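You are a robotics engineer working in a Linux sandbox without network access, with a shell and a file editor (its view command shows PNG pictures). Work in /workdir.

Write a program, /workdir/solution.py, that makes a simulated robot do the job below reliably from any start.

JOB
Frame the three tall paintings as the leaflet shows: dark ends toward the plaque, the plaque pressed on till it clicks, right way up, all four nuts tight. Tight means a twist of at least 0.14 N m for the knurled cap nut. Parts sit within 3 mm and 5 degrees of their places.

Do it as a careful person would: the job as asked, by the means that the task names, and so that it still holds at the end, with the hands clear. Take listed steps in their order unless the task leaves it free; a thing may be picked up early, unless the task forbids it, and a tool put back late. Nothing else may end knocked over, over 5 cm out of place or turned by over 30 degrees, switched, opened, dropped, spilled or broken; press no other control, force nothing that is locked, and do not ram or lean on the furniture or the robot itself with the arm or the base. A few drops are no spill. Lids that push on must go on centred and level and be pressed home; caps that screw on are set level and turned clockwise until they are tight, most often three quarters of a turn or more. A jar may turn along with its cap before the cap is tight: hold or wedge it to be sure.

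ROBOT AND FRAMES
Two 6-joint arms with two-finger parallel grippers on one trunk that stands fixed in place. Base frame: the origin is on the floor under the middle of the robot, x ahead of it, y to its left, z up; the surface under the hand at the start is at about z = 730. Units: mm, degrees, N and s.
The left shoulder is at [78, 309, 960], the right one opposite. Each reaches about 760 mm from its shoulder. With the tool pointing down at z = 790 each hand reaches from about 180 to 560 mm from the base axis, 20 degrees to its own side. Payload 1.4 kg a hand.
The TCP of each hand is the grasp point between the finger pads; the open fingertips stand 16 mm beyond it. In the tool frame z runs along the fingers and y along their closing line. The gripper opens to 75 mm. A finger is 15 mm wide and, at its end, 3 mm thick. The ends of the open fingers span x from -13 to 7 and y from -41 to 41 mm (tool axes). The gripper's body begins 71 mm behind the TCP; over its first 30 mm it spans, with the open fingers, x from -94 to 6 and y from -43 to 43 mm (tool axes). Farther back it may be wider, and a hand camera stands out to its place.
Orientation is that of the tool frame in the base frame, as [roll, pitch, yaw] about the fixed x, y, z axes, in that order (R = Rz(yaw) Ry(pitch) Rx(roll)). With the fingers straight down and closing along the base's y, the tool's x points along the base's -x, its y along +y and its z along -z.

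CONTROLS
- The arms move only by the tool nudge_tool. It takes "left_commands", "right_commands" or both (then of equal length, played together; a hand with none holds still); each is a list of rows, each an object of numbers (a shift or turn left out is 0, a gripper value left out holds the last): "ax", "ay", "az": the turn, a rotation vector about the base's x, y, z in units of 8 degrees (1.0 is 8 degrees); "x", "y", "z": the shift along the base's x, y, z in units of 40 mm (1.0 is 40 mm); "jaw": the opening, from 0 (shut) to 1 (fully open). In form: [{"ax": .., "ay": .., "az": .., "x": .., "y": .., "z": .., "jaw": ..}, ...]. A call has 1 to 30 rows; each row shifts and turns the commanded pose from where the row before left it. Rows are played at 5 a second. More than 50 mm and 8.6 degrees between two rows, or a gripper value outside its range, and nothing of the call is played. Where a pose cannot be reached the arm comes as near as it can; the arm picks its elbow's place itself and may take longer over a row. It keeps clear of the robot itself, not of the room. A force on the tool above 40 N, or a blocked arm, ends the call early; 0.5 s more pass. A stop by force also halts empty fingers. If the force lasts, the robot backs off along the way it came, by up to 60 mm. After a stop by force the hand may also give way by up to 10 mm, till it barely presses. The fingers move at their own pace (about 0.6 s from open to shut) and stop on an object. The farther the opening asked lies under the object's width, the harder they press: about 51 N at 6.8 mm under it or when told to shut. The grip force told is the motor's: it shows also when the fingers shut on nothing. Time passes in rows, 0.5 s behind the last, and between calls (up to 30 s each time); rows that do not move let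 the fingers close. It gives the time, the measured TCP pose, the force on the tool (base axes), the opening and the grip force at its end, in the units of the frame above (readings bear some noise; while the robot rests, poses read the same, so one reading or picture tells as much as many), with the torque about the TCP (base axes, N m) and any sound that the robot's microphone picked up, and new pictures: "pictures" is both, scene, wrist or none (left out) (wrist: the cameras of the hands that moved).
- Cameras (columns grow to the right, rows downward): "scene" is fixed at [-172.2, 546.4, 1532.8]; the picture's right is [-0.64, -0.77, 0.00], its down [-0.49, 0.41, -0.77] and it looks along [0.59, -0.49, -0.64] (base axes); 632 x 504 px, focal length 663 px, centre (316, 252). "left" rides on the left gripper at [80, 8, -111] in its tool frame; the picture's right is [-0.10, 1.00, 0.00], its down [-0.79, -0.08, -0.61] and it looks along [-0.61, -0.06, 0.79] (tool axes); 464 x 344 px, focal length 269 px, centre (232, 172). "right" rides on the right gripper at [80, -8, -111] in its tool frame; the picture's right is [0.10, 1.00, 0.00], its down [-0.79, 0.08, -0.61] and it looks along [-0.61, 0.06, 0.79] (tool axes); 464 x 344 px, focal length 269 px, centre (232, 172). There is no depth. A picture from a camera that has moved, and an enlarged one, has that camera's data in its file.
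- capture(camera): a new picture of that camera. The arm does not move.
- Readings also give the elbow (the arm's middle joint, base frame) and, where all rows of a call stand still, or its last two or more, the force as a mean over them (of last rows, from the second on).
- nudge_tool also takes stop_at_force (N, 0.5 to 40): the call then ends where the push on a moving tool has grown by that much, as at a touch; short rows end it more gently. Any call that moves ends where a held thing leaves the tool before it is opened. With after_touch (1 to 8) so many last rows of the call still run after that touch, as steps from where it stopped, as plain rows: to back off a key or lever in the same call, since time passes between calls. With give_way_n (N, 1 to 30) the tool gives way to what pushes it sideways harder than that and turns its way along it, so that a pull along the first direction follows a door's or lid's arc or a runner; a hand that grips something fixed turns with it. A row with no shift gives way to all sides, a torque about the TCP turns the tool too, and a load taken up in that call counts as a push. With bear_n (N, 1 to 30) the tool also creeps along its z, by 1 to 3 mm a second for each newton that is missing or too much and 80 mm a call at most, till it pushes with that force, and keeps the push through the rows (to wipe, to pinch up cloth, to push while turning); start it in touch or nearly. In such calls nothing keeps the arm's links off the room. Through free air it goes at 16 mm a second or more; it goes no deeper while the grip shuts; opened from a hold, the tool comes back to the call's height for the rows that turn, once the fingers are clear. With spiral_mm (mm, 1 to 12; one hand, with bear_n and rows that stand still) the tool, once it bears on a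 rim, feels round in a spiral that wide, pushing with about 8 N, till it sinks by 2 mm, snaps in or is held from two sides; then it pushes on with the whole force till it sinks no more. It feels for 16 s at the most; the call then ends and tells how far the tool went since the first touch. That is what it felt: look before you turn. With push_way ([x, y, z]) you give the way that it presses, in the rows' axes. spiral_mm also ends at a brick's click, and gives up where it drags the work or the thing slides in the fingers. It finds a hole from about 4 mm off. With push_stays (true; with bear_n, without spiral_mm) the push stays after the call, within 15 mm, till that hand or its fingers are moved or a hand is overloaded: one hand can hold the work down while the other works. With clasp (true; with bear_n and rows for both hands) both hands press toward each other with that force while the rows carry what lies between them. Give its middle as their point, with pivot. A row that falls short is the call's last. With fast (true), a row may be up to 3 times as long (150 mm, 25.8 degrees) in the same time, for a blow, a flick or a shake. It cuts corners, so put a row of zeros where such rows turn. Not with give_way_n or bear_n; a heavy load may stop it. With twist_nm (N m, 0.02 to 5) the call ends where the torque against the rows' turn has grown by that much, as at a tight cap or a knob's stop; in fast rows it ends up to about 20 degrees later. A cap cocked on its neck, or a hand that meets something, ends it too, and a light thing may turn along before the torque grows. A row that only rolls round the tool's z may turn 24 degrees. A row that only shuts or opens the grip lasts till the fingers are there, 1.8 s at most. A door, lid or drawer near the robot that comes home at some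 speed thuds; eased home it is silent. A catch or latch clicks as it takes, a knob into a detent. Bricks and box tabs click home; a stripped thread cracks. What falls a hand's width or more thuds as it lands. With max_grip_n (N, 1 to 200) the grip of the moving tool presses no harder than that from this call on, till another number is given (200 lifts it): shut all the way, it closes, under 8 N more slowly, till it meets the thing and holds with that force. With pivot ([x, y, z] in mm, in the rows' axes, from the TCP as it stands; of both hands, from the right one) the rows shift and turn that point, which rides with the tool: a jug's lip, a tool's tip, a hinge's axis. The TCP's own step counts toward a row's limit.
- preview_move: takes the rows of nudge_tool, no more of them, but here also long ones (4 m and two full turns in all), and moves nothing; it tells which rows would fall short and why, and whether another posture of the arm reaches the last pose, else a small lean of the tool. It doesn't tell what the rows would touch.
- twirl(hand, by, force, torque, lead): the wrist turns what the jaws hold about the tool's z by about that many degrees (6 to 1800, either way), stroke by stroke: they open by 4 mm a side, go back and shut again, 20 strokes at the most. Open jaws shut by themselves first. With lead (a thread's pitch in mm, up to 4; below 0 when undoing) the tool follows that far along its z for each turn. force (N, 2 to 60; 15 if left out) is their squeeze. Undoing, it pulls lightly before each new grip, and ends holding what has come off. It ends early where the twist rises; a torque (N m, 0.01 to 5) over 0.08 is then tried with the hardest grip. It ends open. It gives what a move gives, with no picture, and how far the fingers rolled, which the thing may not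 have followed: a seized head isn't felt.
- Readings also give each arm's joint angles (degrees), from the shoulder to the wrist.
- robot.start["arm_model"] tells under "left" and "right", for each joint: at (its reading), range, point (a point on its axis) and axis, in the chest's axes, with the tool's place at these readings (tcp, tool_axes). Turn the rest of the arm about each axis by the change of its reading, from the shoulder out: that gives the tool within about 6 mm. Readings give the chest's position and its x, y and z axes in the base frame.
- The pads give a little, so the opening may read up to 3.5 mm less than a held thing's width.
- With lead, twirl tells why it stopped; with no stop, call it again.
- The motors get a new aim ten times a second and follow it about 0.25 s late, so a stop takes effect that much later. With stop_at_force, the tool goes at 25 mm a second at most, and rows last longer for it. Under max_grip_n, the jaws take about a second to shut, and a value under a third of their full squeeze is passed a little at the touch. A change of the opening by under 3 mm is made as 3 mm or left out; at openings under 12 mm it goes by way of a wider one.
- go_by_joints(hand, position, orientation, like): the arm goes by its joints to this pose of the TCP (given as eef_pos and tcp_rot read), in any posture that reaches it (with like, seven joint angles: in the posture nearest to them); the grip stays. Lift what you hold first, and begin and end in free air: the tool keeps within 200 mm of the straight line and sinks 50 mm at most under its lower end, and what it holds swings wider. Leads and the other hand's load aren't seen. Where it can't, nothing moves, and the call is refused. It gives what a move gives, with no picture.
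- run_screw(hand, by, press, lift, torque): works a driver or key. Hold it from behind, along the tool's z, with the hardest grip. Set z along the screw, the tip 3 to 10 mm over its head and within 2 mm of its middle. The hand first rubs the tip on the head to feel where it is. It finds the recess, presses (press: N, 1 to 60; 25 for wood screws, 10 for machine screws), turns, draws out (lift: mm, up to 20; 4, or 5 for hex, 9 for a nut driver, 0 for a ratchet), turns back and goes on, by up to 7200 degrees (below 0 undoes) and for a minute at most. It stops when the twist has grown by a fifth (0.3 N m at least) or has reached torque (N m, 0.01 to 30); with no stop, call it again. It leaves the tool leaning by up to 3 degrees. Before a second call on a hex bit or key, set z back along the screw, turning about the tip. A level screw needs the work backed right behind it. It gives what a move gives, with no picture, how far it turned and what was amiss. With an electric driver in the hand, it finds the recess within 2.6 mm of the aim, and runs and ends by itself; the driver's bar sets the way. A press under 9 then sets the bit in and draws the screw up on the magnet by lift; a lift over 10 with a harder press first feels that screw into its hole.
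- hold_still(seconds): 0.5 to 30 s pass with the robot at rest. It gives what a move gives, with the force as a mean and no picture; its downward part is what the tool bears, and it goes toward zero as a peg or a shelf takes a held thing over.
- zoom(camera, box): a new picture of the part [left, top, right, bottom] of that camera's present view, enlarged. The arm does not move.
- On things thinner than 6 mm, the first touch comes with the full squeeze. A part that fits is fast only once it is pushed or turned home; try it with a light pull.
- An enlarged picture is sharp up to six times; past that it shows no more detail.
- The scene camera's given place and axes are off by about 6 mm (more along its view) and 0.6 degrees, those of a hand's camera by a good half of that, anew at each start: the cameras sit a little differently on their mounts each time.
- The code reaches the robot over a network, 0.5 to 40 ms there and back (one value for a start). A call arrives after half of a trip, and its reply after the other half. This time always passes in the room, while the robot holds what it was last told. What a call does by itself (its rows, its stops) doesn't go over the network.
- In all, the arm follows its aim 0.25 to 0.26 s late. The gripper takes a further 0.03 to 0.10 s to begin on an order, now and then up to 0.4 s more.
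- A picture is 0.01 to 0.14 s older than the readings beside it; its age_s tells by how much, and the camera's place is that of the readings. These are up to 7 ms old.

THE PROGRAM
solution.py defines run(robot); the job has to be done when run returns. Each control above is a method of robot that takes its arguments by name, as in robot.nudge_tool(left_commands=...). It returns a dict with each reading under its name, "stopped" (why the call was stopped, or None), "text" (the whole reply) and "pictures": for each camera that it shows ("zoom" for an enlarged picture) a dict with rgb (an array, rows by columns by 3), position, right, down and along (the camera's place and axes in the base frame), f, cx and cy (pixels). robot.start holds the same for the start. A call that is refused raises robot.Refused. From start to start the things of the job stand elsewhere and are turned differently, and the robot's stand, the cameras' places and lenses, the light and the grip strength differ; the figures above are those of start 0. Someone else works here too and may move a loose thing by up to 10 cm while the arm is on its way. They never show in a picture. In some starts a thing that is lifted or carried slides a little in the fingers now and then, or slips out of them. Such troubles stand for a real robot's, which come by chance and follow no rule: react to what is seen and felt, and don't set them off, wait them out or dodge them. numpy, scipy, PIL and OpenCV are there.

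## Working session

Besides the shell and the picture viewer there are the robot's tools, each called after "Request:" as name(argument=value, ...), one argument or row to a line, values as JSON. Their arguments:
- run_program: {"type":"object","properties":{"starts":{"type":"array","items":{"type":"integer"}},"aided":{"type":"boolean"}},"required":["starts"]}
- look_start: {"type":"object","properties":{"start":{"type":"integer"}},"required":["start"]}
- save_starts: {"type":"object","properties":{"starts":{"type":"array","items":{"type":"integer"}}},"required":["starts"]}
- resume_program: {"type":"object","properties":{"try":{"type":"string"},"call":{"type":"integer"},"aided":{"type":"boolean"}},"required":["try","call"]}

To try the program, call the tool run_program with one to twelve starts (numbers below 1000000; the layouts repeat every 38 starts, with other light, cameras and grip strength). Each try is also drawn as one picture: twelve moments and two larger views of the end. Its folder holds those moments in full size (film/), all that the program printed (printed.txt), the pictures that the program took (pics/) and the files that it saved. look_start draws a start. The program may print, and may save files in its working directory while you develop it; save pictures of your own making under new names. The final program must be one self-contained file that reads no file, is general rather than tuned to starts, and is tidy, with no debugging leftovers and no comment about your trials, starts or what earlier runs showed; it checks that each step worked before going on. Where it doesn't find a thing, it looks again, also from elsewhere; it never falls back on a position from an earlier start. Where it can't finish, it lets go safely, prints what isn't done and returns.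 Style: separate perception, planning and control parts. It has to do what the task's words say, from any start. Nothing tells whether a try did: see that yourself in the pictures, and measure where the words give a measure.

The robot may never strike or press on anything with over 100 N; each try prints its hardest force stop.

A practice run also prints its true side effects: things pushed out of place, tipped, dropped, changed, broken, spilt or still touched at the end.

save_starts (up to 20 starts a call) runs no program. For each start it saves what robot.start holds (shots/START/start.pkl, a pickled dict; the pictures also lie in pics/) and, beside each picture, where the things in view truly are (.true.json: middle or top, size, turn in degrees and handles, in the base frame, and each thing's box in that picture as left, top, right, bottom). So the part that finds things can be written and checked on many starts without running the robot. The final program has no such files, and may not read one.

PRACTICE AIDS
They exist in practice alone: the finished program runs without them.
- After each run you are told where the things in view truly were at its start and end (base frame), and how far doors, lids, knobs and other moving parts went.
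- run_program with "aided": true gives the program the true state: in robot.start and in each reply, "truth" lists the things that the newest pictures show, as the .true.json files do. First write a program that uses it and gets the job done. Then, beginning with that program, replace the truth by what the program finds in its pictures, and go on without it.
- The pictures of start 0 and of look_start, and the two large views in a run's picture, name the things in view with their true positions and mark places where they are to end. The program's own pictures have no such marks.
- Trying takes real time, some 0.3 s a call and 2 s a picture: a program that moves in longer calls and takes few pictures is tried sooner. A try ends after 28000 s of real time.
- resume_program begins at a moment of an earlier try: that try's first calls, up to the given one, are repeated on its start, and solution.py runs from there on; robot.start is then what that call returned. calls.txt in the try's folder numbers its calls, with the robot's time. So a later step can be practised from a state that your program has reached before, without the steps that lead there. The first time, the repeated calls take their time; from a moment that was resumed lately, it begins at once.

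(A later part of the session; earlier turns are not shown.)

```bash
cd /workdir && cat src/e_*.py
```

```text
# ======================================================================
# Perception: finding things by colour and size on a map of the table
# ======================================================================

MAP_STEP = 2.0
MAP_X, MAP_Y = np.meshgrid(np.arange(170, 800, MAP_STEP), np.arange(-680, 680, MAP_STEP), indexing='ij')

# Hue and its tolerance (degrees), least and most saturation, least texture; all on logarithms of the colours.
COLOURS = {'cleat': (59, 10, 0.25, 0.7, 0), 'orange painting': (60, 20, 0.15, 2, 0.04),
           'pink painting': (-30, 15, 0.15, 3, 0.03), 'blue painting': (-146, 20, 0.12, 2, 0.06),
           'dark end': (-98, 22, 0.08, 1, 0), 'rail': (37, 11, 0.17, 0.65, 0),
           'plaque': (75, 8, 0.55, 2, 0.06), 'nut': (77, 10, 0.3, 3, 0.25), 'rag': (85, 20, 0.5, 9, 0), 'mat': (-137, 15, 0.2, 0.6, 0),
           'green tray': (142, 22, 0.18, 0.6, 0), 'yellow tray': (66, 10, 0.25, 0.5, 0)}
USUAL_SPREAD = (1.5, 1.5, 1.5, 0.5, 0.5, 1)
FOUND_SPREAD = {'nut': (1.5, 1.5, 1.5, 2, 2, 0.1), 'rail': (1.5, 1.5, 1.5, 2, 0.5, 0.5)}
LEAST_MATCH = {'nut': 0.33}
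RESTING_SPREAD = {'nut': (3, 3, 4, 3, 3, 0.1),
                  'long rail': (5, 3, 4, 7, 1.5, 2), 'short rail': (5, 3, 4, 7, 1.5, 2)}


def soft_step(x, width):
    return np.clip(0.5 + x / width, 0, 1)


def family(kind):
    return 'rail' if kind.endswith('rail') else kind


class TableMap:
    """The views laid together, from above, on a level plane."""

    def __init__(self, views, height, casts):
        points = np.dstack([MAP_X, MAP_Y, np.full_like(MAP_X, TABLE_Z + height)])
        total, weights = 0, 1e-9
        for view in views:
            logs = np.log(view.rgb + 8) - np.float32(casts.get(view.hand, 0))
            grey = logs.mean(2)
            texture = np.sqrt(np.maximum(cv2.blur(grey * grey, (7, 7)) - cv2.blur(grey, (7, 7)) ** 2, 0))
            ray = points - view.T[:3, 3]
            weight = view.shows(points) * (ray[..., 2] ** 2 / (ray ** 2).sum(2)) ** 6
            total = total + view.sample(view.project(points)[0], np.dstack([logs, texture])) * weight[..., None]
            weights = weights + weight
        red, green, blue, self.texture = np.moveaxis(total / weights[..., None], 2, 0)
        self.hue = np.degrees(np.arctan2(green - blue, red - green))
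        self.saturation, self.light = np.hypot(green - blue, red - green), (red + green + blue) / 3
        self.seen = weights > 1e-4

    def likeness(self, name):
        if name == 'board':
            return self.seen * soft_step(0.25 - self.saturation, 0.1) * soft_step(4.9 - self.light, 0.3) * (1 - self.likeness('mat'))
        hue, tolerance, least, most, texture = COLOURS[name]
        like = (soft_step(tolerance - np.abs(wrap(self.hue - hue)), tolerance / 2) * self.seen
                * soft_step(np.minimum(self.saturation - least, most - self.saturation), 0.1)
                * soft_step(self.texture - texture + 0.02, 0.04))
        if name == 'nut':
            rag = cv2.morphologyEx(np.uint8(self.likeness('rag') > 0.5), cv2.MORPH_OPEN, np.ones((16, 16)))
            return like * (1 - cv2.dilate(rag, np.ones((31, 31))))
        return np.maximum(like, self.likeness('dark end')) if name.endswith('painting') else like


def footprint(shape, T, grow=0.0):
    """The cells of the map that lie under a shape."""
    corners = apply(T, shape.corners() + grow * np.sign(shape.corners()) * (1, 1, 0))[:, :2]
    cells = ((corners - (MAP_X[0, 0], MAP_Y[0, 0])) / MAP_STEP)[:, ::-1].round().astype(np.int32)
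    return cv2.fillConvexPoly(np.zeros(MAP_X.shape, np.uint8), cv2.convexHull(cells), 1) > 0


def best_rectangles(likeness, length, width, count):
    """Places (score, x, y, yaw) of rectangles that are full of the likeness and have none around them."""
    side = int(np.hypot(*likeness.shape)) + 1
    middle = np.array(likeness.shape[::-1]) / 2
    inner = (int(width / MAP_STEP) | 1, int(length / MAP_STEP) | 1)
    outer = (inner[0] + 8, inner[1] + 8)
    best, yaws = np.zeros(likeness.shape, np.float32), np.zeros(likeness.shape)
    for yaw in np.arange(0, 180, np.clip(700 / length, 3, 10) if length != width else 180):
        M = cv2.getRotationMatrix2D(tuple(middle), -yaw, 1)
        M[:, 2] += side / 2 - middle
        turned = cv2.warpAffine(np.float32(likeness), M, (side, side))
        inside, whole = cv2.blur(turned, inner), cv2.blur(turned, outer)
        around = (whole * np.prod(outer) - inside * np.prod(inner)) / (np.prod(outer) - np.prod(inner))
        score = cv2.warpAffine(inside - around, M, likeness.shape[::-1], flags=cv2.INTER_LINEAR | cv2.WARP_INVERSE_MAP)
        yaws[score > best] = yaw
        best = np.maximum(best, score)
    found = []
    while len(found) < count and best.max() > 0.2:
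        cell = np.unravel_index(best.argmax(), best.shape)
        found.append((float(best[cell]), MAP_X[cell], MAP_Y[cell], yaws[cell]))
        best[footprint(Shape((length, width, 1)), flat_pose(*found[-1][1:3], 0, yaws[cell]), 4)] = 0
    return found


def resting_poses(kind, x, y, yaw, ground):
    """The ways in which a thing may lie with its middle about over x, y: its pose and the spread of that."""
    size = SHAPES[kind].size
    spread = np.array(RESTING_SPREAD.get(kind, (3, 3, 4, 0.7, 1, 3)), float)
    ways = [(rot(EZ * yaw), size[2], spread)]
    if family(kind) == 'rail':
        ways += [(rot(EZ * yaw) @ rot(EX * roll), size[2 if roll == 180 else 1], spread) for roll in (90, -90, 180)]
    if kind == 'nut':
        ways += [(rot(EZ * a) @ rot(EY * tilt), size[0], spread + (0, 0, 0, 9, 9, 0))
                 for tilt in (30, 90) for a in range(0, 360, 45)]
    return [(pose((x, y, TABLE_Z + ground + height / 2) - R[:, 2] * size[2] / 2, R), spread) for R, height, spread in ways]


def best_views(views, shape, T, count):
    """The views that show most of a shape, and largest."""
    def worth(view):
        return view.shows(apply(T, shape.points)).mean() / np.linalg.norm(view.T[:3, 3] - T[:3, 3])
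    return [view for view in sorted(views, key=worth, reverse=True)[:count] if worth(view) > 0]


def dark_end_first(views, T):
    """A painting's pose, turned so that its dark end lies at its negative x."""
    patch = grid(range(34, 58, 4), range(-20, 21, 5), [16])
    votes = 0
    for view in views:
        ends = [apply(T, patch * (side, 1, 1)) for side in (-1, 1)]
        if min(view.shows(end).mean() for end in ends) > 0.3:
            low, high = (np.log(view.sample(view.project(end[view.shows(end)])[0][None]).max(2) + 8).mean() for end in ends)
            votes += high - low
    return T if votes >= 0 else T @ flat_pose(0, 0, 0, 180)


def reading_way(view, T):
    """Positive where the plaque's title reads along its x, negative where against it: the gap between its words tells."""
    xs, ys = np.arange(-28, 28, 0.25), np.arange(-1.5, 1.6, 0.5)
    uv = view.project(apply(T, grid(xs, ys, [14])))[0].reshape(len(xs), len(ys), 2)
    light = np.log(view.sample(uv).max(2) + 8)
    ink = (cv2.morphologyEx(light, cv2.MORPH_CLOSE, np.ones((21, 1), np.uint8)) - light).mean(1)
    first, last = xs[ink >= 0.4 * np.percentile(ink, 95)][[0, -1]]
    if last - first < 44:
        return 0.0
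    before, after = (ink[np.abs((xs - first) / (last - first) - share) < 0.035].mean() for share in (0.33, 0.67))
    return (before - after) / (before + after + 0.02)


def identify(views, kind, place, others, ground):
    """The way of lying, at a place on the map, that agrees best with the views."""
    ways = resting_poses(kind, *place, ground)
    chosen = best_views(views, SHAPES[kind], ways[0][0], 4)
    fits = []
    for T, spread in ways:
        turn = both(T[:3, :3])
        fit = fit_edges(chosen, SHAPES[kind], T, turn @ np.diag(spread ** 2) @ turn.T, others)
        fits.append(fit._replace(match=fit.match - 0.03 * (tilt_of(T) > 1) - 0.07 * (tilt_of(T) > 150)))
    fit = max(fits, key=lambda fit: fit.match)
    return fit._replace(T=dark_end_first(views, fit.T)) if kind.endswith('painting') else fit


def find_parts(world, views, wanted, area=True, ground=TRAY_TOP / 2):
    """Adds to the world those of the wanted kinds that lie in that area of the map, on something about so high."""
    wanted = list(wanted)
    for name in ('pink painting', 'orange painting', 'blue painting', 'cleat', 'rail', 'plaque', 'nut'):
        kinds = sorted({kind for kind in wanted if family(kind) == name})
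        if not kinds:
            continue
        height = ground + 4 + 0.7 * SHAPES[kinds[0]].size[2] - 3 * (name == 'nut')
        likeness = TableMap([world.aim(view) for view in views], height, world.casts).likeness(name) * area
        for thing in world.things[1:]:
            if thing.parent is None or ground < PAINTING_TOP or family(thing.kind) == name:
                likeness[footprint(thing.shape, thing.T, 1)] = 0
        options, found = [], []
        for kind in kinds:
            length, width = SHAPES[kind].size[:2]
            for score, *place in best_rectangles(likeness, length, width, sum(k in kinds for k in wanted) + 2):
                fit = identify(views, kind, place, world.bodies(), ground + 1)
                options.append((score + 2 * fit.match + length / 400, kind, fit))
        for _, kind, fit in sorted(options, key=lambda option: -option[0]):
            cells = footprint(SHAPES[kind], fit.T, -2)
            if kind in wanted and fit.match > LEAST_MATCH.get(kind, 0.45) and likeness[cells].mean() > 0.25:
                wanted.remove(kind)
                found.append(world.add(kind, fit.T, FOUND_SPREAD.get(name, USUAL_SPREAD)))
                likeness[cells] = 0
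        world.absorb(views, found)


def find_fixtures(world, views):
    """Finds the mat and the trays by their colours. The leaflet stands at the far end of the mat."""
    table = TableMap([world.aim(view) for view in views], TRAY_TOP, world.casts)
    covered = np.any([footprint(thing.shape, thing.T, 8) for thing in world.things], axis=0)
    for name, height in (('mat', 0), ('green tray', TRAY_TOP), ('yellow tray', TRAY_TOP)):
        cells = cv2.morphologyEx(np.uint8((table.likeness(name) > 0.5) & ~covered), cv2.MORPH_OPEN, np.ones((3, 3)))
        count, labels = cv2.connectedComponents(cv2.dilate(cells, np.ones((21, 21), np.uint8)))
        if count < 2:
            return False
        cells = (cells > 0) & (labels == np.bincount(labels[cells > 0]).argmax())
        (x, y), size, yaw = cv2.minAreaRect(np.float32(np.c_[MAP_X[cells], MAP_Y[cells]]))
        world.fixtures[name] = block_shape((*size, height + 1), 1000), flat_pose(x, y, TABLE_Z - 1, yaw)
    shape, T = world.fixtures['mat']
    near = pose((apply(T, shape.corners())[:, 0].min(), T[1, 3], TABLE_Z))
    world.fixtures['leaflet'] = block_shape((100, 560, 400), 1000), near @ pose((400, 0, -10), rot(EY * 12))
    return True


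def colour_cast(views, board):
    """The colour that a camera gives to the grey board, as logarithms about their mean."""
    points = apply(board.T, grid(range(-100, 101, 10), range(-45, 90, 10), [BOARD_TOP]))
    logs = np.log(np.concatenate([view.sample(view.project(points)[0][None])[0][view.shows(points)] for view in views]) + 8)
    return np.median(logs - logs.mean(1)[:, None], axis=0) if len(logs) else np.zeros(3)


def calibrate_on_board(world, views):
    """Puts the board into the empty world and calibrates both arms on it. Returns whether it was found."""
    table = TableMap([world.aim(view) for view in views], BOARD_TOP, {})
    trials = []
    for _, x, y, yaw in best_rectangles(table.likeness('board'), *SHAPES['board'].size[:2], 2):
        for turn in (0, 180, 90, 270):
            trial = copy.deepcopy(world)
            board = trial.add('board', flat_pose(x, y, TABLE_Z, yaw + turn), (12, 12, 0.15, 0.05, 0.05, 5))
            score = []
            for view in best_views([trial.aim(view) for view in views], board.shape, board.T, 12):
                trial.enter(view)
                fit = trial.observe(view, board, least=0.5)
                score.append((fit.match * fit.count, fit.count + 1))
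            trials.append((np.divide(*np.sum(score, axis=0)) if score else 0, trial))
        if max(match for match, _ in trials) > 0.6:
            break
    match, best = max(trials, key=lambda item: item[0], default=(0, None))
    if match < 0.55:
        return False
    vars(world).update(vars(best))
    world.casts = {hand: colour_cast([world.aim(view) for view in views if view.hand == hand], world.board)
                   for hand in BASES}
    return True
```

```bash
cd /workdir && cat src/f_*.py
```

```text
# ======================================================================
# Planning: where each part belongs, how to hold it and how to get it there
# ======================================================================


class Slot(NamedTuple):
    """A part's place on the board, and the height of its origin when it first meets what it goes onto."""
    kind: str
    local: np.ndarray
    entry: float


SLOTS = ([Slot('cleat', flat_pose(x, 10, BOARD_TOP, 90), PEG_TOP) for x in COLUMNS]
         + [Slot(colour + ' painting', flat_pose(x, 10, BOARD_TOP + 7, 90), BOARD_TOP + 14)
            for colour, x in zip(('orange', 'pink', 'blue'), COLUMNS)]
         + [Slot('plaque', flat_pose(0, PLAQUE_Y, BOARD_TOP), PIN_TOP)]
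         + [Slot('long rail', flat_pose(0, y, BOARD_TOP), STUD_TOP) for y in (STUD_Y, -STUD_Y)]
         + [Slot('short rail', flat_pose(x, 0, BOARD_TOP, 90), STUD_TOP - 12) for x in (STUD_X, -STUD_X)]
         + [Slot('nut', flat_pose(x, y, BOARD_TOP + 24), STUD_TOP)
            for x, y in ((STUD_X, STUD_Y), (-STUD_X, -STUD_Y), (-STUD_X, STUD_Y), (STUD_X, -STUD_Y))])

LEANS = (0, 8, 16, 24, 32, -10, -20, -30)
GRIP_DEPTH = {'cleat': 10, 'plaque': 8, 'rail': 11, 'nut': 13.5}
CARRY_HEIGHT, BODY_FRONT, STROKE = 62.0, 165.0, 60.0
PARKED = {'left': pose((290, 480, 930), TOOL_DOWN), 'right': pose((290, -480, 930), TOOL_DOWN)}


class Grasp(NamedTuple):
    """A hand, its tool pose in the part's frame, the part's width between the fingers and their opening before."""
    cost: float
    hand: str
    local: np.ndarray
    width: float
    opening: float


class Leg(NamedTuple):
    cost: float
    grasp: Grasp
    goal: np.ndarray


def pinches(tip, up, closing, width, cost):
    """Grasps from the side up, at all leans about the closing line, with the fingertips as low as the point tip."""
    upright = np.c_[np.cross(up, closing), closing, -up]
    for lean, hand in itertools.product(LEANS, BASES):
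        R = upright @ rot(EY * -lean)
        origin = tip + up * 7.25 * abs(np.sin(np.radians(lean))) - R @ (-1.25, 0, FINGER_TIP)
        yield Grasp(cost + ((lean - 4) / 20) ** 2 * (1 + (lean < 0)), hand, pose(origin, R), width, width + 6)


def grasps(kind, T):
    """The ways to take a part that lies at T. Long parts are held so that the camera sees their near end."""
    size, vertical = SHAPES[kind].size, T[2, :3]
    k = np.abs(vertical).argmax()
    up = np.eye(3)[k] * np.sign(vertical[k])
    closings = [side * axis for axis in np.eye(3) for side in (1, -1) if axis @ up == 0 and axis @ size < 62]
    if kind == 'nut' and k == 2:
        closings = [rot(EZ * yaw) @ EX for yaw in range(0, 360, 20)]
    elif kind == 'nut':
        up = unit(vertical * (1, 1, 0))
        closings = [np.cross(EZ, up), np.cross(up, EZ)]
    found = []
    for closing in closings:
        back = np.cross(up, closing)
        height, width, length = (np.linalg.norm(size * axis) for axis in (up, closing, back))
        tip = EZ * size[2] / 2 + up * (height / 2 - min(GRIP_DEPTH.get(family(kind), 11), height - 2.5))
        for shift, cost in ((max(length / 2 - 53, 0), 0), (length / 2 - 35, 0.6))[:1 + (length > 100)]:
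            found += pinches(tip + shift * back, up, closing, width, cost + 0.5 * (width > length + 1))
    return found


def alike(kind, T):
    """The poses in which a part looks as it does at T."""
    period = {'nut': 20, 'cleat': 180, 'rail': 180}.get(family(kind), 360)
    return [T @ flat_pose(0, 0, 0, yaw) for yaw in range(0, 360, period)]


def lowest(kind, T):
    return apply(T, SHAPES[kind].points)[:, 2].min()


def levelled(T):
    return flat_pose(*T[:3, 3], yaw_of(T)) if tilt_of(T) < 3 else T


def fallen(kind, T):
    """Where a part comes to stand that is let go at T, on one edge of its underside."""
    if not 10 < tilt_of(T) < 60:
        return T
    points = apply(T, SHAPES[kind].points)
    edge = points[points[:, 2] < points[:, 2].min() + 1].mean(0)
    return pose(edge, rot(unit(np.cross(T[:3, 2], EZ)) * tilt_of(T))) @ pose(-edge) @ T


def offset(world, thing, place):
    """A part's step from its place on the board, in the place's axes."""
    return step_between(np.eye(4), inv(world.board.T @ place) @ thing.T)


def top_end(world, thing, place):
    """How high the higher end of a part is over its place."""
    step = offset(world, thing, place)
    return step[2] + (thing.shape.size[0] / 2 - 9) * abs(np.radians(step[4]))


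def carry_lift(kind, T):
    """How far a part at T must rise to clear everything."""
    return max(TABLE_Z + CARRY_HEIGHT - lowest(kind, T), 20)


def reach_cost(world, hand, T):
    """How awkward the true tool pose T is for the arm; infinite where it can't be taken."""
    q = world.tools[hand].rough_reading_for(T)
    if q is None or apply(T, HAND_BULK)[:, 0].min() < BODY_FRONT:
        return np.inf
    margin = np.minimum(q - JOINT_LOW, JOINT_HIGH - q) - (0, 0, 6, 0, 0, 0)
    return np.inf if margin.min() < 2 else float((np.maximum(1 - margin / (20, 20, 30, 12, 20, 25), 0) ** 2).sum())


class Scene:
    """What stands in the way of a hand that works on one thing."""

    def __init__(self, world, thing):
        self.world, self.thing = world, thing
        self.bodies = [(shape, inv(T)) for shape, T in world.bodies(thing)]
        self.ground = [(shape, inv(T)) for name, (shape, T) in world.fixtures.items() if name != 'mat']

    @staticmethod
    def gap(bodies, points):
        near = [(shape, back) for shape, back in bodies
                if (np.abs(apply(back, points[0])) < shape.size / 2 + 250).all()]
        return min([shape.distance(apply(back, points)) for shape, back in near], default=99)

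    def room(self, T, opening):
        """The room that the fingers have beside things; none where the hand meets the table or its bulk anything."""
        fingers, bulk = apply(T, finger_points(opening)), apply(T, HAND_BULK)
        if (min(fingers[:, 2].min() - TABLE_Z, self.gap(self.ground, fingers)) < 1
                or min(bulk[:, 2].min() - TABLE_Z, self.gap(self.bodies + self.ground, bulk)) < 7):
            return 0
        return self.gap(self.bodies, fingers)

    def best_opening(self, T, width):
        """The most room that the open fingers can have on both their sides, and the opening for it."""
        return max((min(self.room(T, width + 2 * gap), gap), width + 2 * gap) for gap in (7, 5, 4, 2.5, 1.5))

    def reach(self, grasp, T, lift):
        tool = T @ grasp.local
        cost = reach_cost(self.world, grasp.hand, tool)
        return cost if cost == np.inf else cost + reach_cost(self.world, grasp.hand, raised(tool, lift)) / 2

    def usable(self, options, T):
        """The grasps that fit a part at T, each with its best opening; the easiest first."""
        lift, found = carry_lift(self.thing.kind, T), []
        for grasp in options:
            cost = self.reach(grasp, T, lift)
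            if cost < np.inf:
                room, opening = self.best_opening(T @ grasp.local, grasp.width)
                if room > 1:
                    found.append(grasp._replace(cost=grasp.cost + cost + 2 / room, opening=opening))
        return sorted(found, key=lambda grasp: grasp.cost)

    def best_leg(self, options, goals, bound=np.inf, stroke=0):
        """The cheapest leg to one of the goals, or None. From there the part must be able to turn by stroke."""
        best, lift = None, carry_lift(self.thing.kind, goals[0])
        for grasp, goal in itertools.product(options, goals):
            if grasp.cost >= bound:
                break
            cost = grasp.cost + self.reach(grasp, goal, lift)
            if cost < bound and stroke:
                cost += self.reach(grasp, goal @ flat_pose(0, 0, 0, stroke), 0)
            if cost < bound:
                room = self.room(goal @ grasp.local, grasp.width + 1)
                cost += 2 / (room + 1) if room > 0.3 else np.inf
            if cost < bound:
                best, bound = Leg(cost, grasp, goal), cost
        return best


def resting_places(world, thing, turns, keep_out):
    """Free level places on the mat or a tray for the thing, in one of the orientations turns; the nearest first."""
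    cells = {name: footprint(*body) for name, body in world.fixtures.items()}
    tray = cells['green tray'] | cells['yellow tray']
    level = (tray | cells['mat']) & (cv2.morphologyEx(np.uint8(tray), cv2.MORPH_GRADIENT, np.ones((7, 7))) == 0)
    taken = [footprint(shape, T, 0) for shape, T in world.bodies(thing) + keep_out] + [cells['leaflet']]
    level, free = (MAP_STEP * cv2.distanceTransform(np.uint8(mask), cv2.DIST_L2, 3)
                   for mask in (level, ~np.any(taken, axis=0)))
    middles = np.argwhere(level[::8, ::8] > 0) * 8
    body = (grid(np.linspace(-0.5, 0.5, 15), (-0.5, 0, 0.5), (-0.5, 0.5))) * thing.shape.size
    places = []
    for R in turns:
        under = np.clip(middles[:, None] + (body @ R.T)[:, :2] / MAP_STEP, 0, np.array(MAP_X.shape) - 1).astype(int)
        space = free[under[..., 0], under[..., 1]].min(1)
        fits = (level[under[..., 0], under[..., 1]].min(1) > 0) & (space > 14)
        for (i, j), gap in zip(middles[fits], space[fits]):
            T = pose((MAP_X[i, j], MAP_Y[i, j], 0) - R[:, 2] * thing.shape.size[2] / 2, R)
            places.append((np.hypot(*(T[:2, 3] - thing.T[:2, 3])) / 400 + 20 / min(gap, 40), T, tray[i, j]))
    places.sort(key=lambda place: place[0])
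    return [(cost, raised(T, TABLE_Z + TRAY_TOP * on_tray - lowest(thing.kind, T))) for cost, T, on_tray in places]


def upright(thing):
    return tilt_of(thing.T) < 40


def righted(thing):
    """Orientations in which a thing that is let go falls upright or, from its back, onto its side."""
    R = thing.T[:3, :3]
    if upright(thing):
        return [np.eye(3)]
    if tilt_of(thing.T) > 135:
        return [R @ rot(axis * turn) for axis in (EX, EY) for turn in (55, -55) if axis is EX or thing.kind == 'nut']
    return [rot(unit(np.cross(R[:, 2], EZ)) * (tilt_of(thing.T) - left)) @ R for left in (26, 38)]


def plan_rest(world, thing, picks, onward=None, keep_out=()):
    """A leg to a free place, from which one of the grasps onward, if given, can take the thing again."""
    scene, best, tried = Scene(world, thing), None, 0
    round_part = thing.kind == 'nut' and upright(thing)
    turns = [rot(EZ * yaw) @ R for R in righted(thing) for yaw in range(0, 360, 360 if round_part else 30)]
    for cost, T in resting_places(world, thing, turns, list(keep_out)):
        bound, goals = best.cost if best else np.inf, alike(thing.kind, T) if round_part else [T]
        if tried > 60 or cost >= bound:
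            break
        if onward:
            second = scene.best_leg(onward, alike(thing.kind, T), bound - cost)
            if not second:
                continue
            cost += second.cost
        first = scene.best_leg(picks, goals, bound - cost)
        best = first._replace(cost=first.cost + cost) if first else best
        tried += best is not None
    return best


def varied(options, count):
    """The first grasps of each hand that differ in more than their turn about a nut's axis."""
    chosen = {}
    for grasp in options:
        key = grasp.hand, round(grasp.local[2, 2], 2), round(grasp.local[2, 0], 2), round(np.hypot(*grasp.local[:2, 3]))
        chosen.setdefault(key, grasp)
    return list(chosen.values())[:count]


def plan_leg(world, thing, slot):
    """The next leg of a part's way to its slot, and whether it ends there."""
    scene, goal = Scene(world, thing), world.board.T @ slot.local
    picks = scene.usable(grasps(thing.kind, thing.T), thing.T)
    if not upright(thing):
        return plan_rest(world, thing, picks), False
    if thing.kind == 'nut':
        picks = varied(picks, 12)
    direct = scene.best_leg(picks, alike(thing.kind, goal), stroke=-STROKE * (thing.kind == 'nut'))
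    if direct and direct.cost < 6:
        return direct, True
    onward = [grasp._replace(cost=leg.cost) for grasp in grasps(thing.kind, goal)
              for leg in [scene.best_leg([grasp], [goal], stroke=-STROKE * (thing.kind == 'nut'))] if leg]
    onward.sort(key=lambda grasp: grasp.cost)
    relay = onward and plan_rest(world, thing, picks[:12], varied(onward, 6) if thing.kind == 'nut' else onward[:10])
    return (direct, True) if direct and not (relay and relay.cost < direct.cost + 2) else (relay or None, False)


def vantage(world, hand, point, yaw, lean, distance):
    """A free tool pose, with about that yaw and lean, from which the hand's camera looks at a point; or None."""
    camera, scene = camera_in_tool(hand), Scene(world, None)
    options = grid((0, 25, -25, 50, -50, 75, -75), range(-27, 40, 3), (0, 30, 60))
    for turn, tried, farther in sorted(options, key=lambda o: abs(o[0]) / 2 + abs(o[1] - lean) + o[2] / 4):
        R = rot(EZ * (yaw + turn)) @ rot(EY * -tried) @ TOOL_DOWN
        T = pose(point - R @ (camera[:3, 3] + (distance + farther) * unit(camera[:3, 2] + 0.17 * camera[:3, 1])), R)
        if (reach_cost(world, hand, T) < 1 and apply(T, finger_points(FULL_OPENING))[:, 2].min() > TABLE_Z + CARRY_HEIGHT
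                and Scene.gap(scene.ground, apply(T, HAND_BULK)) > 20):
            return T
    return None


def table_edge(world):
    shape, T = world.fixtures['mat']
    return apply(T, shape.corners())[:, 0].min() - 22


def board_hull(start, end):
    """Bodies that cover the board's way between two poses."""
    step = step_between(start, end)
    return [(SHAPES['board'], moved(start, step * share)) for share in np.linspace(0, 1, 8)]


def working_pose(world):
    """Where to slide the board: near the robot, wholly on the table and between the trays."""
    T, shape = world.board.T, world.board.shape
    trays = [(body, inv(at)) for name, (body, at) in world.fixtures.items() if name.endswith('tray')]
    outline = shape.points[shape.points[:, 2] == 2]
    skew, options = wrap(yaw_of(T), 90), []
    for share, y in itertools.product((0, 0.5, 1), np.arange(-40, 41, 5) + world.fixtures['mat'][1][1, 3]):
        goal = flat_pose(0, y, TABLE_Z, yaw_of(T) - share * skew)
        goal[0, 3] = max(table_edge(world) + 4 - apply(goal, outline)[:, 0].min(), 385)
        gap = min(Scene.gap(trays, apply(at, outline)) for _, at in board_hull(T, goal)[3:])
        studs = apply(goal, grid((-STUD_X, STUD_X), (-STUD_Y, STUD_Y), [0]))[:, :2]
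        far = max(min(np.linalg.norm(stud - base[:2]) for base in BASES.values()) for stud in studs)
        options.append((far / 20 - min(gap, 14) + abs(share * skew) / 20 + abs(y - T[1, 3]) / 40, goal))
    return min(options, key=lambda option: option[0])[1]


def plan_slide(world, goal):
    """A leg that takes the board by two of its pegs and slides it to goal."""
    board = world.board
    scene = Scene(world, board)
    studs = [(block_shape((8, 8, STUD_TOP), 1000), flat_pose(x, y, 0)) for x, y, _ in grid((-STUD_X, STUD_X), (-STUD_Y, STUD_Y), [0])]
    legs = []
    for x, y, side in itertools.product((-32, 32), PEG_ROWS, (-1, 1)):
        for grasp in pinches(np.array([x, y, BOARD_TOP + 2.5]), EZ, side * EX, 70, 0):
            cost = grasp.cost + scene.reach(grasp, board.T, 50) + scene.reach(grasp, goal, 50)
            if cost < np.inf:
                legs.append(Leg(cost, grasp._replace(opening=FULL_OPENING), goal))
    for leg in sorted(legs, key=lambda leg: leg.cost):
        hand = apply(leg.grasp.local, np.r_[finger_points(FULL_OPENING), HAND_BULK])
        if (min(scene.room(T @ leg.grasp.local, FULL_OPENING) for T in (board.T, goal)) > 4
                and Scene.gap([(shape, inv(T)) for shape, T in studs], hand) > 8):
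            return leg
    return None


def safe_path(world, hand, start, end, held):
    """Joint readings from start to end that keep the hand, and the points that it holds, off table, leaflet and robot."""
    tool, points = world.tools[hand], np.r_[finger_points(FULL_OPENING), HAND_BULK, held]
    leaflet = inv(world.fixtures['leaflet'][1]) if 'leaflet' in world.fixtures else pose((-9999, 0, 0))

    def excess(q):
        p = apply(tool.true_pose(q, np.zeros(6)), points)
        x, y, _ = apply(leaflet, p).T
        return np.maximum([TABLE_Z + CARRY_HEIGHT - p[:, 2].min(), BODY_FRONT - p[:, 0].min(),
                           np.minimum(x + 65, 340 - np.abs(y)).max()], 0)

    step = step_between(forward(hand, start), forward(hand, end))
    count = int(max(np.linalg.norm(step[:3]) / 24, np.linalg.norm(step[3:]) / 5, np.abs(end - start).max() / 5)) + 2
    first, last, path = excess(start), excess(end), []
    for share in (1 - np.cos(np.linspace(0, np.pi, count + 1)[1:])) / 2:
        q = start + share * (end - start)
        low, near, far = np.maximum(excess(q) - first - share * (last - first), 0)
        clear = inverse(hand, shifted(forward(hand, q), (near - far, 0, low)))
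        path.append(q if clear is None else clear)
    return path
```

```bash
cd /workdir && cat src/g_*.py src/dev_main.py src/exp13.py
```

```text
# ======================================================================
# Control: moving soft, sticky joints to where the cameras say the hand must be
# ======================================================================

# Per joint, in degrees: how far the command must lead to move it, when held or as a one-row kick; upward and downward.
LEADS = np.array([[(0.25, 1.15, 0.55, 0.7, 0.6, 0.52), (0.25, 1.4, 0.9, 0.74, 0.6, 0.52)],
                  [(0.25, 2.0, 0.9, 0.98, 0.95, 0.76), (0.25, 2.5, 1.8, 1.1, 0.95, 0.83)]])
KICK_YIELD = np.array([1, 0.6, 0.42, 0.4, 0.34, 0.36])
SCATTER = np.array([0.1, 0.25, 0.35, 0.13, 0.09, 0.08])
STIFFNESS = np.radians([80, 80, 80, 40, 10, 10])
SHAKE = np.c_[np.zeros((6, 3)), np.array([(1, 1, 0), (-1, 0, 1), (0, -1, -1), (-1, 1, 0), (1, 0, -1), (0, -1, 1)]) * (1.7, 1.6, 1.2)]
ROW_KEYS, ROW_UNITS = ('x', 'y', 'z', 'ax', 'ay', 'az'), np.array([40, 40, 40, 8, 8, 8])


class Setback(Exception):
    """A step didn't work; the part in question has to be looked at afresh."""


def lead(move):
    return np.where(move > 0, LEADS[0, 0], -LEADS[0, 1]) * (np.abs(move) > 0.2)


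def gauge(T, at, tolerances, slant=(0, 0)):
    """Measures a step of the tool pose T in tolerances of the pose at; steps along the slant count as upright ones."""
    shear = np.eye(6)
    shear[:2, 2] = -np.asarray(slant)
    return np.diag(1 / np.asarray(tolerances, float)) @ both(at[:3, :3].T) @ shear @ lever(T, at)


def pad_gauge(T, tolerances):
    """A gauge at the fingertips of the tool pose T, with tolerances along the pads, across them and in height."""
    across = unit(T[:3, 1] * (1, 1, 0))
    return gauge(T, pose(apply(T, PAD[:3, 3]), np.c_[np.cross(across, EZ), across, EZ]), (*tolerances, 3, 3, 2))


class Arms:
    """Both arms, of which one works while the other is parked."""

    def __init__(self, robot, world):
        self.robot, self.world = robot, world
        self.leads = {hand: LEADS.copy() for hand in BASES}
        self.hand, self.command, self.opening, self.snaps = None, None, None, 0
        self.reply = robot.start

    @property
    def tool(self):
        return self.world.tools[self.hand]

    def read(self, reply):
        self.reply, self.opening = reply, reply[self.hand + '_opening']
        self.snaps += any(line.startswith('heard') and ('snap' in line or 'click' in line)
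                          for line in reply['text'].splitlines())
        R = Rotation.from_euler('xyz', reply[self.hand + '_tcp_rot'], degrees=True).as_matrix()
        joints = inverse(self.hand, pose(reply[self.hand + '_eef_pos'], R))
        self.tool.joints = self.tool.joints if joints is None else joints
        self.tool.lag = self.command - self.tool.joints

    def park_both(self):
        for self.hand in BASES:
            self.sync(inverse(self.hand, PARKED[self.hand]))

    def use(self, hand):
        if hand != self.hand:
            self.travel(PARKED[self.hand])
            self.hand = hand
            self.sync(self.tool.joints)

    def sync(self, joints):
        """Goes to these joint readings by an absolute command, so that the command is known again."""
        T = forward(self.hand, joints)
        angles = Rotation.from_matrix(T[:3, :3]).as_euler('xyz', degrees=True)
        try:
            self.read(self.robot.go_by_joints(hand=self.hand, position=T[:3, 3].tolist(), orientation=angles.tolist()))
            self.command = joints
        except self.robot.Refused as refusal:
            note('REFUSED', refusal)
        self.read(self.robot.hold_still(seconds=0.5))

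    def play(self, path, opening=None):
        """Commands the joint angles in path, one set a row. Returns whether the arm could follow."""
        rows, last = [], forward(self.hand, self.command)
        path = np.clip(path, JOINT_LOW - 1, JOINT_HIGH + 1)
        for q in path:
            step = step_between(last, forward(self.hand, q))
            parts = int(max(np.linalg.norm(step[:3]) / 48, np.linalg.norm(step[3:]) / 8.3)) + 1
            rows += [dict(zip(ROW_KEYS, (step / parts / ROW_UNITS).tolist())) for _ in range(parts)]
            last = forward(self.hand, q)
        if opening is not None:
            rows[0]['jaw'] = float(np.clip(opening / FULL_OPENING, 0, 1))
        self.command = path[-1]
        for first in range(0, len(rows), 30):
            self.read(self.robot.nudge_tool(**{self.hand + '_commands': rows[first:first + 30]}))
            stopped = self.reply['stopped']
            if stopped or 'short by' in self.reply['text']:
                self.command = self.tool.joints
                self.sync(self.command)
                if stopped:
                    raise Setback(f'the arm was stopped ({stopped})')
                return False
        return True

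    def view(self, picture):
        mount = self.world.cameras[self.hand].local
        return self.world.aim(View(self.hand, picture, self.tool.joints, self.tool.lag, self.opening, mount))

    def look(self):
        return self.view(self.robot.capture(camera=self.hand)['pictures'][self.hand])

    def close_up(self, view, point, times):
        """An enlarged picture of what lies about a point of the present view."""
        half = view.size / 2 / times
        middle = np.clip(view.project(point)[0], half, view.size - half)
        box = np.r_[middle - half, middle + half].astype(int).tolist()
        return self.view(self.robot.zoom(camera=self.hand, box=box)['pictures']['zoom'])

    def reading_for(self, T):
        joints = self.tool.reading_for(T, np.zeros(6))
        if joints is None:
            raise Setback('a place is out of reach')
        return joints

    def travel(self, T, held=None, opening=None):
        """A long move, above everything, to the true tool pose T."""
        start, end = self.tool.joints, self.reading_for(T)
        points = apply(held.local, held.shape.corners()) if held else np.zeros((0, 3))
        path = safe_path(self.world, self.hand, start, end, points)
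        self.play([q + lead(end - start) for q in [start] + path], opening)
        if np.abs(self.tool.joints - end).max() > 15:
            raise Setback('the arm got stuck on its way')
        self.sync(np.clip(end + lead(end - start), JOINT_LOW, JOINT_HIGH))

    def glide(self, T, pace=10.0):
        """A straight move to the true tool pose T, good to a few millimetres."""
        end = self.reading_for(T)
        start, ahead = forward(self.hand, self.tool.joints), lead(end - self.tool.joints)
        step = step_between(start, forward(self.hand, end))
        count = int(max(np.linalg.norm(step[:3]) / pace, np.linalg.norm(step[3:]) / 5)) + 1
        path = [inverse(self.hand, moved(start, step * k / count)) for k in range(count)] + [end] * 2
        self.play([q + ahead for q in path if q is not None] + [end])

    def miss(self, T, measure):
        return np.linalg.norm(measure @ step_between(self.tool.T, T))

    def steer(self, T, measure):
        """One small move towards T with those joints that are worth their scatter. Learns the leads that they need."""
        q, before, leads = self.tool.joints, self.tool.angles, self.leads[self.hand]
        J, miss, options = measure @ jacobian(self.hand, q), measure @ step_between(self.tool.T, T), []
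        for used in grid(*[(0, 1)] * 6)[1:]:
            move = np.linalg.solve((J * used).T @ (J * used) + 0.02 * np.eye(6), (J * used).T @ miss)
            options.append((np.sum((J @ move - miss) ** 2) + 0.7 * np.sum((J * used * SCATTER) ** 2), move))
        move = min(options, key=lambda option: option[0])[1]
        if np.abs(move).max() > 15:
            raise Setback('the hand is far from where it should be')
        kicked = (np.abs(move) < 0.6) & (np.arange(6) > 0)
        way = kicked.astype(int), (move < 0).astype(int), np.arange(6)
        ahead, count = np.sign(move) * leads[way], int(np.abs(move).max() / 1.5) + 1
        path = [q + (ahead + move * min(k / count, 1)) * ~kicked for k in range(count + 3)]
        path[count // 2 + 1] = np.where(kicked, q + ahead + move / KICK_YIELD, path[count // 2 + 1])
        if self.play(path + [q + move + ahead * np.eye(6)[0]]):
            short = np.clip((move - self.tool.angles + before) * np.sign(move), -0.5, 0.5)
            learnt = leads[way] + 0.4 * short / np.where(kicked, KICK_YIELD, 1)
            leads[way] = np.clip(learnt, 0.5 * LEADS[way], 1.6 * LEADS[way])
            note('   steer', move.round(2), (move - self.tool.angles + before).round(2))

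    def servo(self, T, measure, tries=5):
        """Steers until the readings put the tool within the tolerances of T."""
        for _ in range(tries):
            if self.miss(T, measure) < 1:
                break
            self.steer(T, measure)

    def sweep(self, at):
        """The shift of the pose at, which rides with the tool, for one degree of each joint."""
        return (lever(self.tool.T, at) @ jacobian(self.hand, self.tool.joints))[:3]

    def slant(self, at):
        """The sideways shift of the pose at for each millimetre that the shoulder alone lifts it."""
        way = self.sweep(at)[:, 1]
        return way[:2] / way[2]

    def press(self, drop, force, at, shake=False):
        """Lowers the tool from the shoulder by drop, then bears down with force at the pose at."""
        sink = -self.sweep(at)[2]
        down = self.tool.joints + np.eye(6)[1] * (self.leads[self.hand][0, 0, 1] + drop / sink[1])
        strain, count = np.degrees(sink) * force / 1000 / STIFFNESS, int(force / 3) + 1
        path = [down] * 2 + [down + strain * (k + 1) / count for k in range(count)]
        self.play(path + list(path[-1] + SHAKE) * shake + [path[-1]] * 2)

    def grip(self, opening):
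        """Takes the strain out of the arm, then sets the fingers."""
        self.play([self.tool.joints])
        self.play([self.command] * 2, opening)

    def withdraw(self, lift):
        """Lifts the hand straight up, with care over the first stretch."""
        T = self.tool.T
        for height in (7, 15):
            self.steer(raised(T, height), pad_gauge(T, (1.5, 0.7, 3)))
        self.glide(raised(T, lift))
import os, time, pickle, traceback
np.set_printoptions(precision=2,suppress=True,linewidth=200)
REC=None
def note(*a):
    with open('notes.txt','a') as f: print(f'[{REC.n}]',*[round(float(x),2) if isinstance(x,(float,np.floating)) else x for x in a],file=f)
KNOWN=('left_','right_','chest','time','truth')
class Rec:
    def __init__(self, robot, n=0):
        self.robot=robot; self.start=robot.start; self.Refused=robot.Refused; self.n=n; self.log={n:('start',{},self.slim(robot.start))}
    def slim(self,r):
        out={k:v for k,v in r.items() if k not in('pictures','arm_model')}
        out['pictures']={c:{**{k:v for k,v in p.items() if k!='rgb'},'png':cv2.imencode('.jpg',p['rgb'],[1,95,cv2.IMWRITE_JPEG_SAMPLING_FACTOR,cv2.IMWRITE_JPEG_SAMPLING_FACTOR_444])[1].tobytes()} for c,p in (r.get('pictures') or {}).items()}
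        return out
    def __getattr__(self,name):
        if name.startswith('__'): raise AttributeError(name)
        f=getattr(self.robot,name)
        def call(**kw):
            r=f(**kw); self.n+=1; self.log[self.n]=(name,kw,self.slim(r))
            m=[l for l in r['text'].split('\n') if l and not l.startswith(KNOWN) and 'allow a turn' not in l and '.png' not in l and l!='taken']
            if r.get('stopped') or m: note('!!',name,r.get('stopped'),m)
            return r
        return call
    def save(self): pickle.dump(self.log,open('log.pkl','wb'))
OWN=('left_','right_','chest','time','truth')
class Rec:
    def __init__(self, robot, n=0):
        self.robot=robot; self.start=robot.start; self.Refused=robot.Refused; self.n=n; self.log={n:('start',{},self.slim(robot.start))}
    def slim(self,r):
        out={k:v for k,v in r.items() if k not in('pictures','arm_model')}
        out['pictures']={c:{**{k:v for k,v in p.items() if k!='rgb'},'png':cv2.imencode('.jpg',p['rgb'],[1,95,cv2.IMWRITE_JPEG_SAMPLING_FACTOR,cv2.IMWRITE_JPEG_SAMPLING_FACTOR_444])[1].tobytes()} for c,p in (r.get('pictures') or {}).items()}
        return out
    def __getattr__(self,name):
        if name.startswith('__'): raise AttributeError(name)
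        f=getattr(self.robot,name)
        def call(**kw):
            r=f(**kw); self.n+=1; self.log[self.n]=(name,kw,self.slim(r))
            m=[l for l in r['text'].split('\n') if l and not l.startswith(KNOWN) and 'allow a turn' not in l and '.png' not in l and l!='taken']
            if r.get('stopped') or m: note('!!',name,r.get('stopped'),m)
            return r
        return call
    def save(self): pickle.dump(self.log,open('log.pkl','wb'))
import io
class Pk(pickle.Pickler):
    def persistent_id(self,o):
        if isinstance(o,Rec): return 'REC'
        if isinstance(o,type) and globals().get(o.__name__) is o and o.__name__ in OWN: return o.__name__
    def reducer_override(self,o):
        if type(o).__name__ in OWN and not isinstance(o,(tuple,type)): return make,(type(o).__name__,),vars(o)
        if o is make: return str,('MAKE',)
        return NotImplemented
OWN=('Job','Lookout','Fitter','Arms','World','Frame','Thing','Tool','Shape','View')
def checkpoint(job,tag):
    import sys,types
    m=sys.modules.setdefault('devmod',types.ModuleType('devmod'))
    for k in OWN+('Slot','Grasp','Leg'): globals()[k].__module__='devmod'; setattr(m,k,globals()[k])
    robot,job.arms.robot=job.arms.robot,None; reply,job.arms.reply=job.arms.reply,None
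    pickle.dump(job,open(f'ck_{REC.n}.pkl','wb')); job.arms.robot=robot; job.arms.reply=reply; note('CHECKPOINT',tag,'t',reply['time'],'cpu',time.process_time())
def restore(path):
    import sys,types
    m=sys.modules.setdefault('devmod',types.ModuleType('devmod'))
    for k in OWN+('Slot','Grasp','Leg'): globals()[k].__module__='devmod'; setattr(m,k,globals()[k])
    job=pickle.load(open(path,'rb')); job.arms.robot=REC; return job
OVER={}
_absorb=World.absorb
def absorb(self,views,things,restless=False):
    r=_absorb(self,views,things,restless)
    if len(views)==1 and REC:
        v=views[0]; OVER[REC.n]=[visible_edges(v,t.shape,t.T,self.bodies(t))[0] for t in things] if self.aim2(v) else None
    return r
def aim2(self,v):
    v.T=self.tools[v.hand].true_pose(v.joints,v.lag)@self.cameras[v.hand].local; return True
World.absorb=absorb; World.aim2=aim2
_save=Rec.save
def save(self): _save(self); pickle.dump(OVER,open('over.pkl','wb'))
Rec.save=save
def nut_trial(self, slot, place, aim):
    arms,world,thing=self.arms,self.world,self.held
    for k in range(3):
        if self.engage(slot, place, aim): break
    checkpoint(JOB,'nut landed')
    raise KeyboardInterrupt
Fitter.nut_trial=nut_trial
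def run(robot):
    global REC,JOB
    REC=Rec(robot)
    try:
        JOB=job=Job(REC); job.arms.park_both(); note('stock',job.lookout.take_stock(),len(job.world.things)); checkpoint(job,'stock')
        job.persist(job.bring_board_near); checkpoint(job,'slid')
        for slot in SLOTS:
            if not job.persist(job.fill,slot,tries=5): note('GAVE UP'); break
            checkpoint(job,slot.kind); REC.save()
    except BaseException: note(traceback.format_exc())
    REC.save()
```

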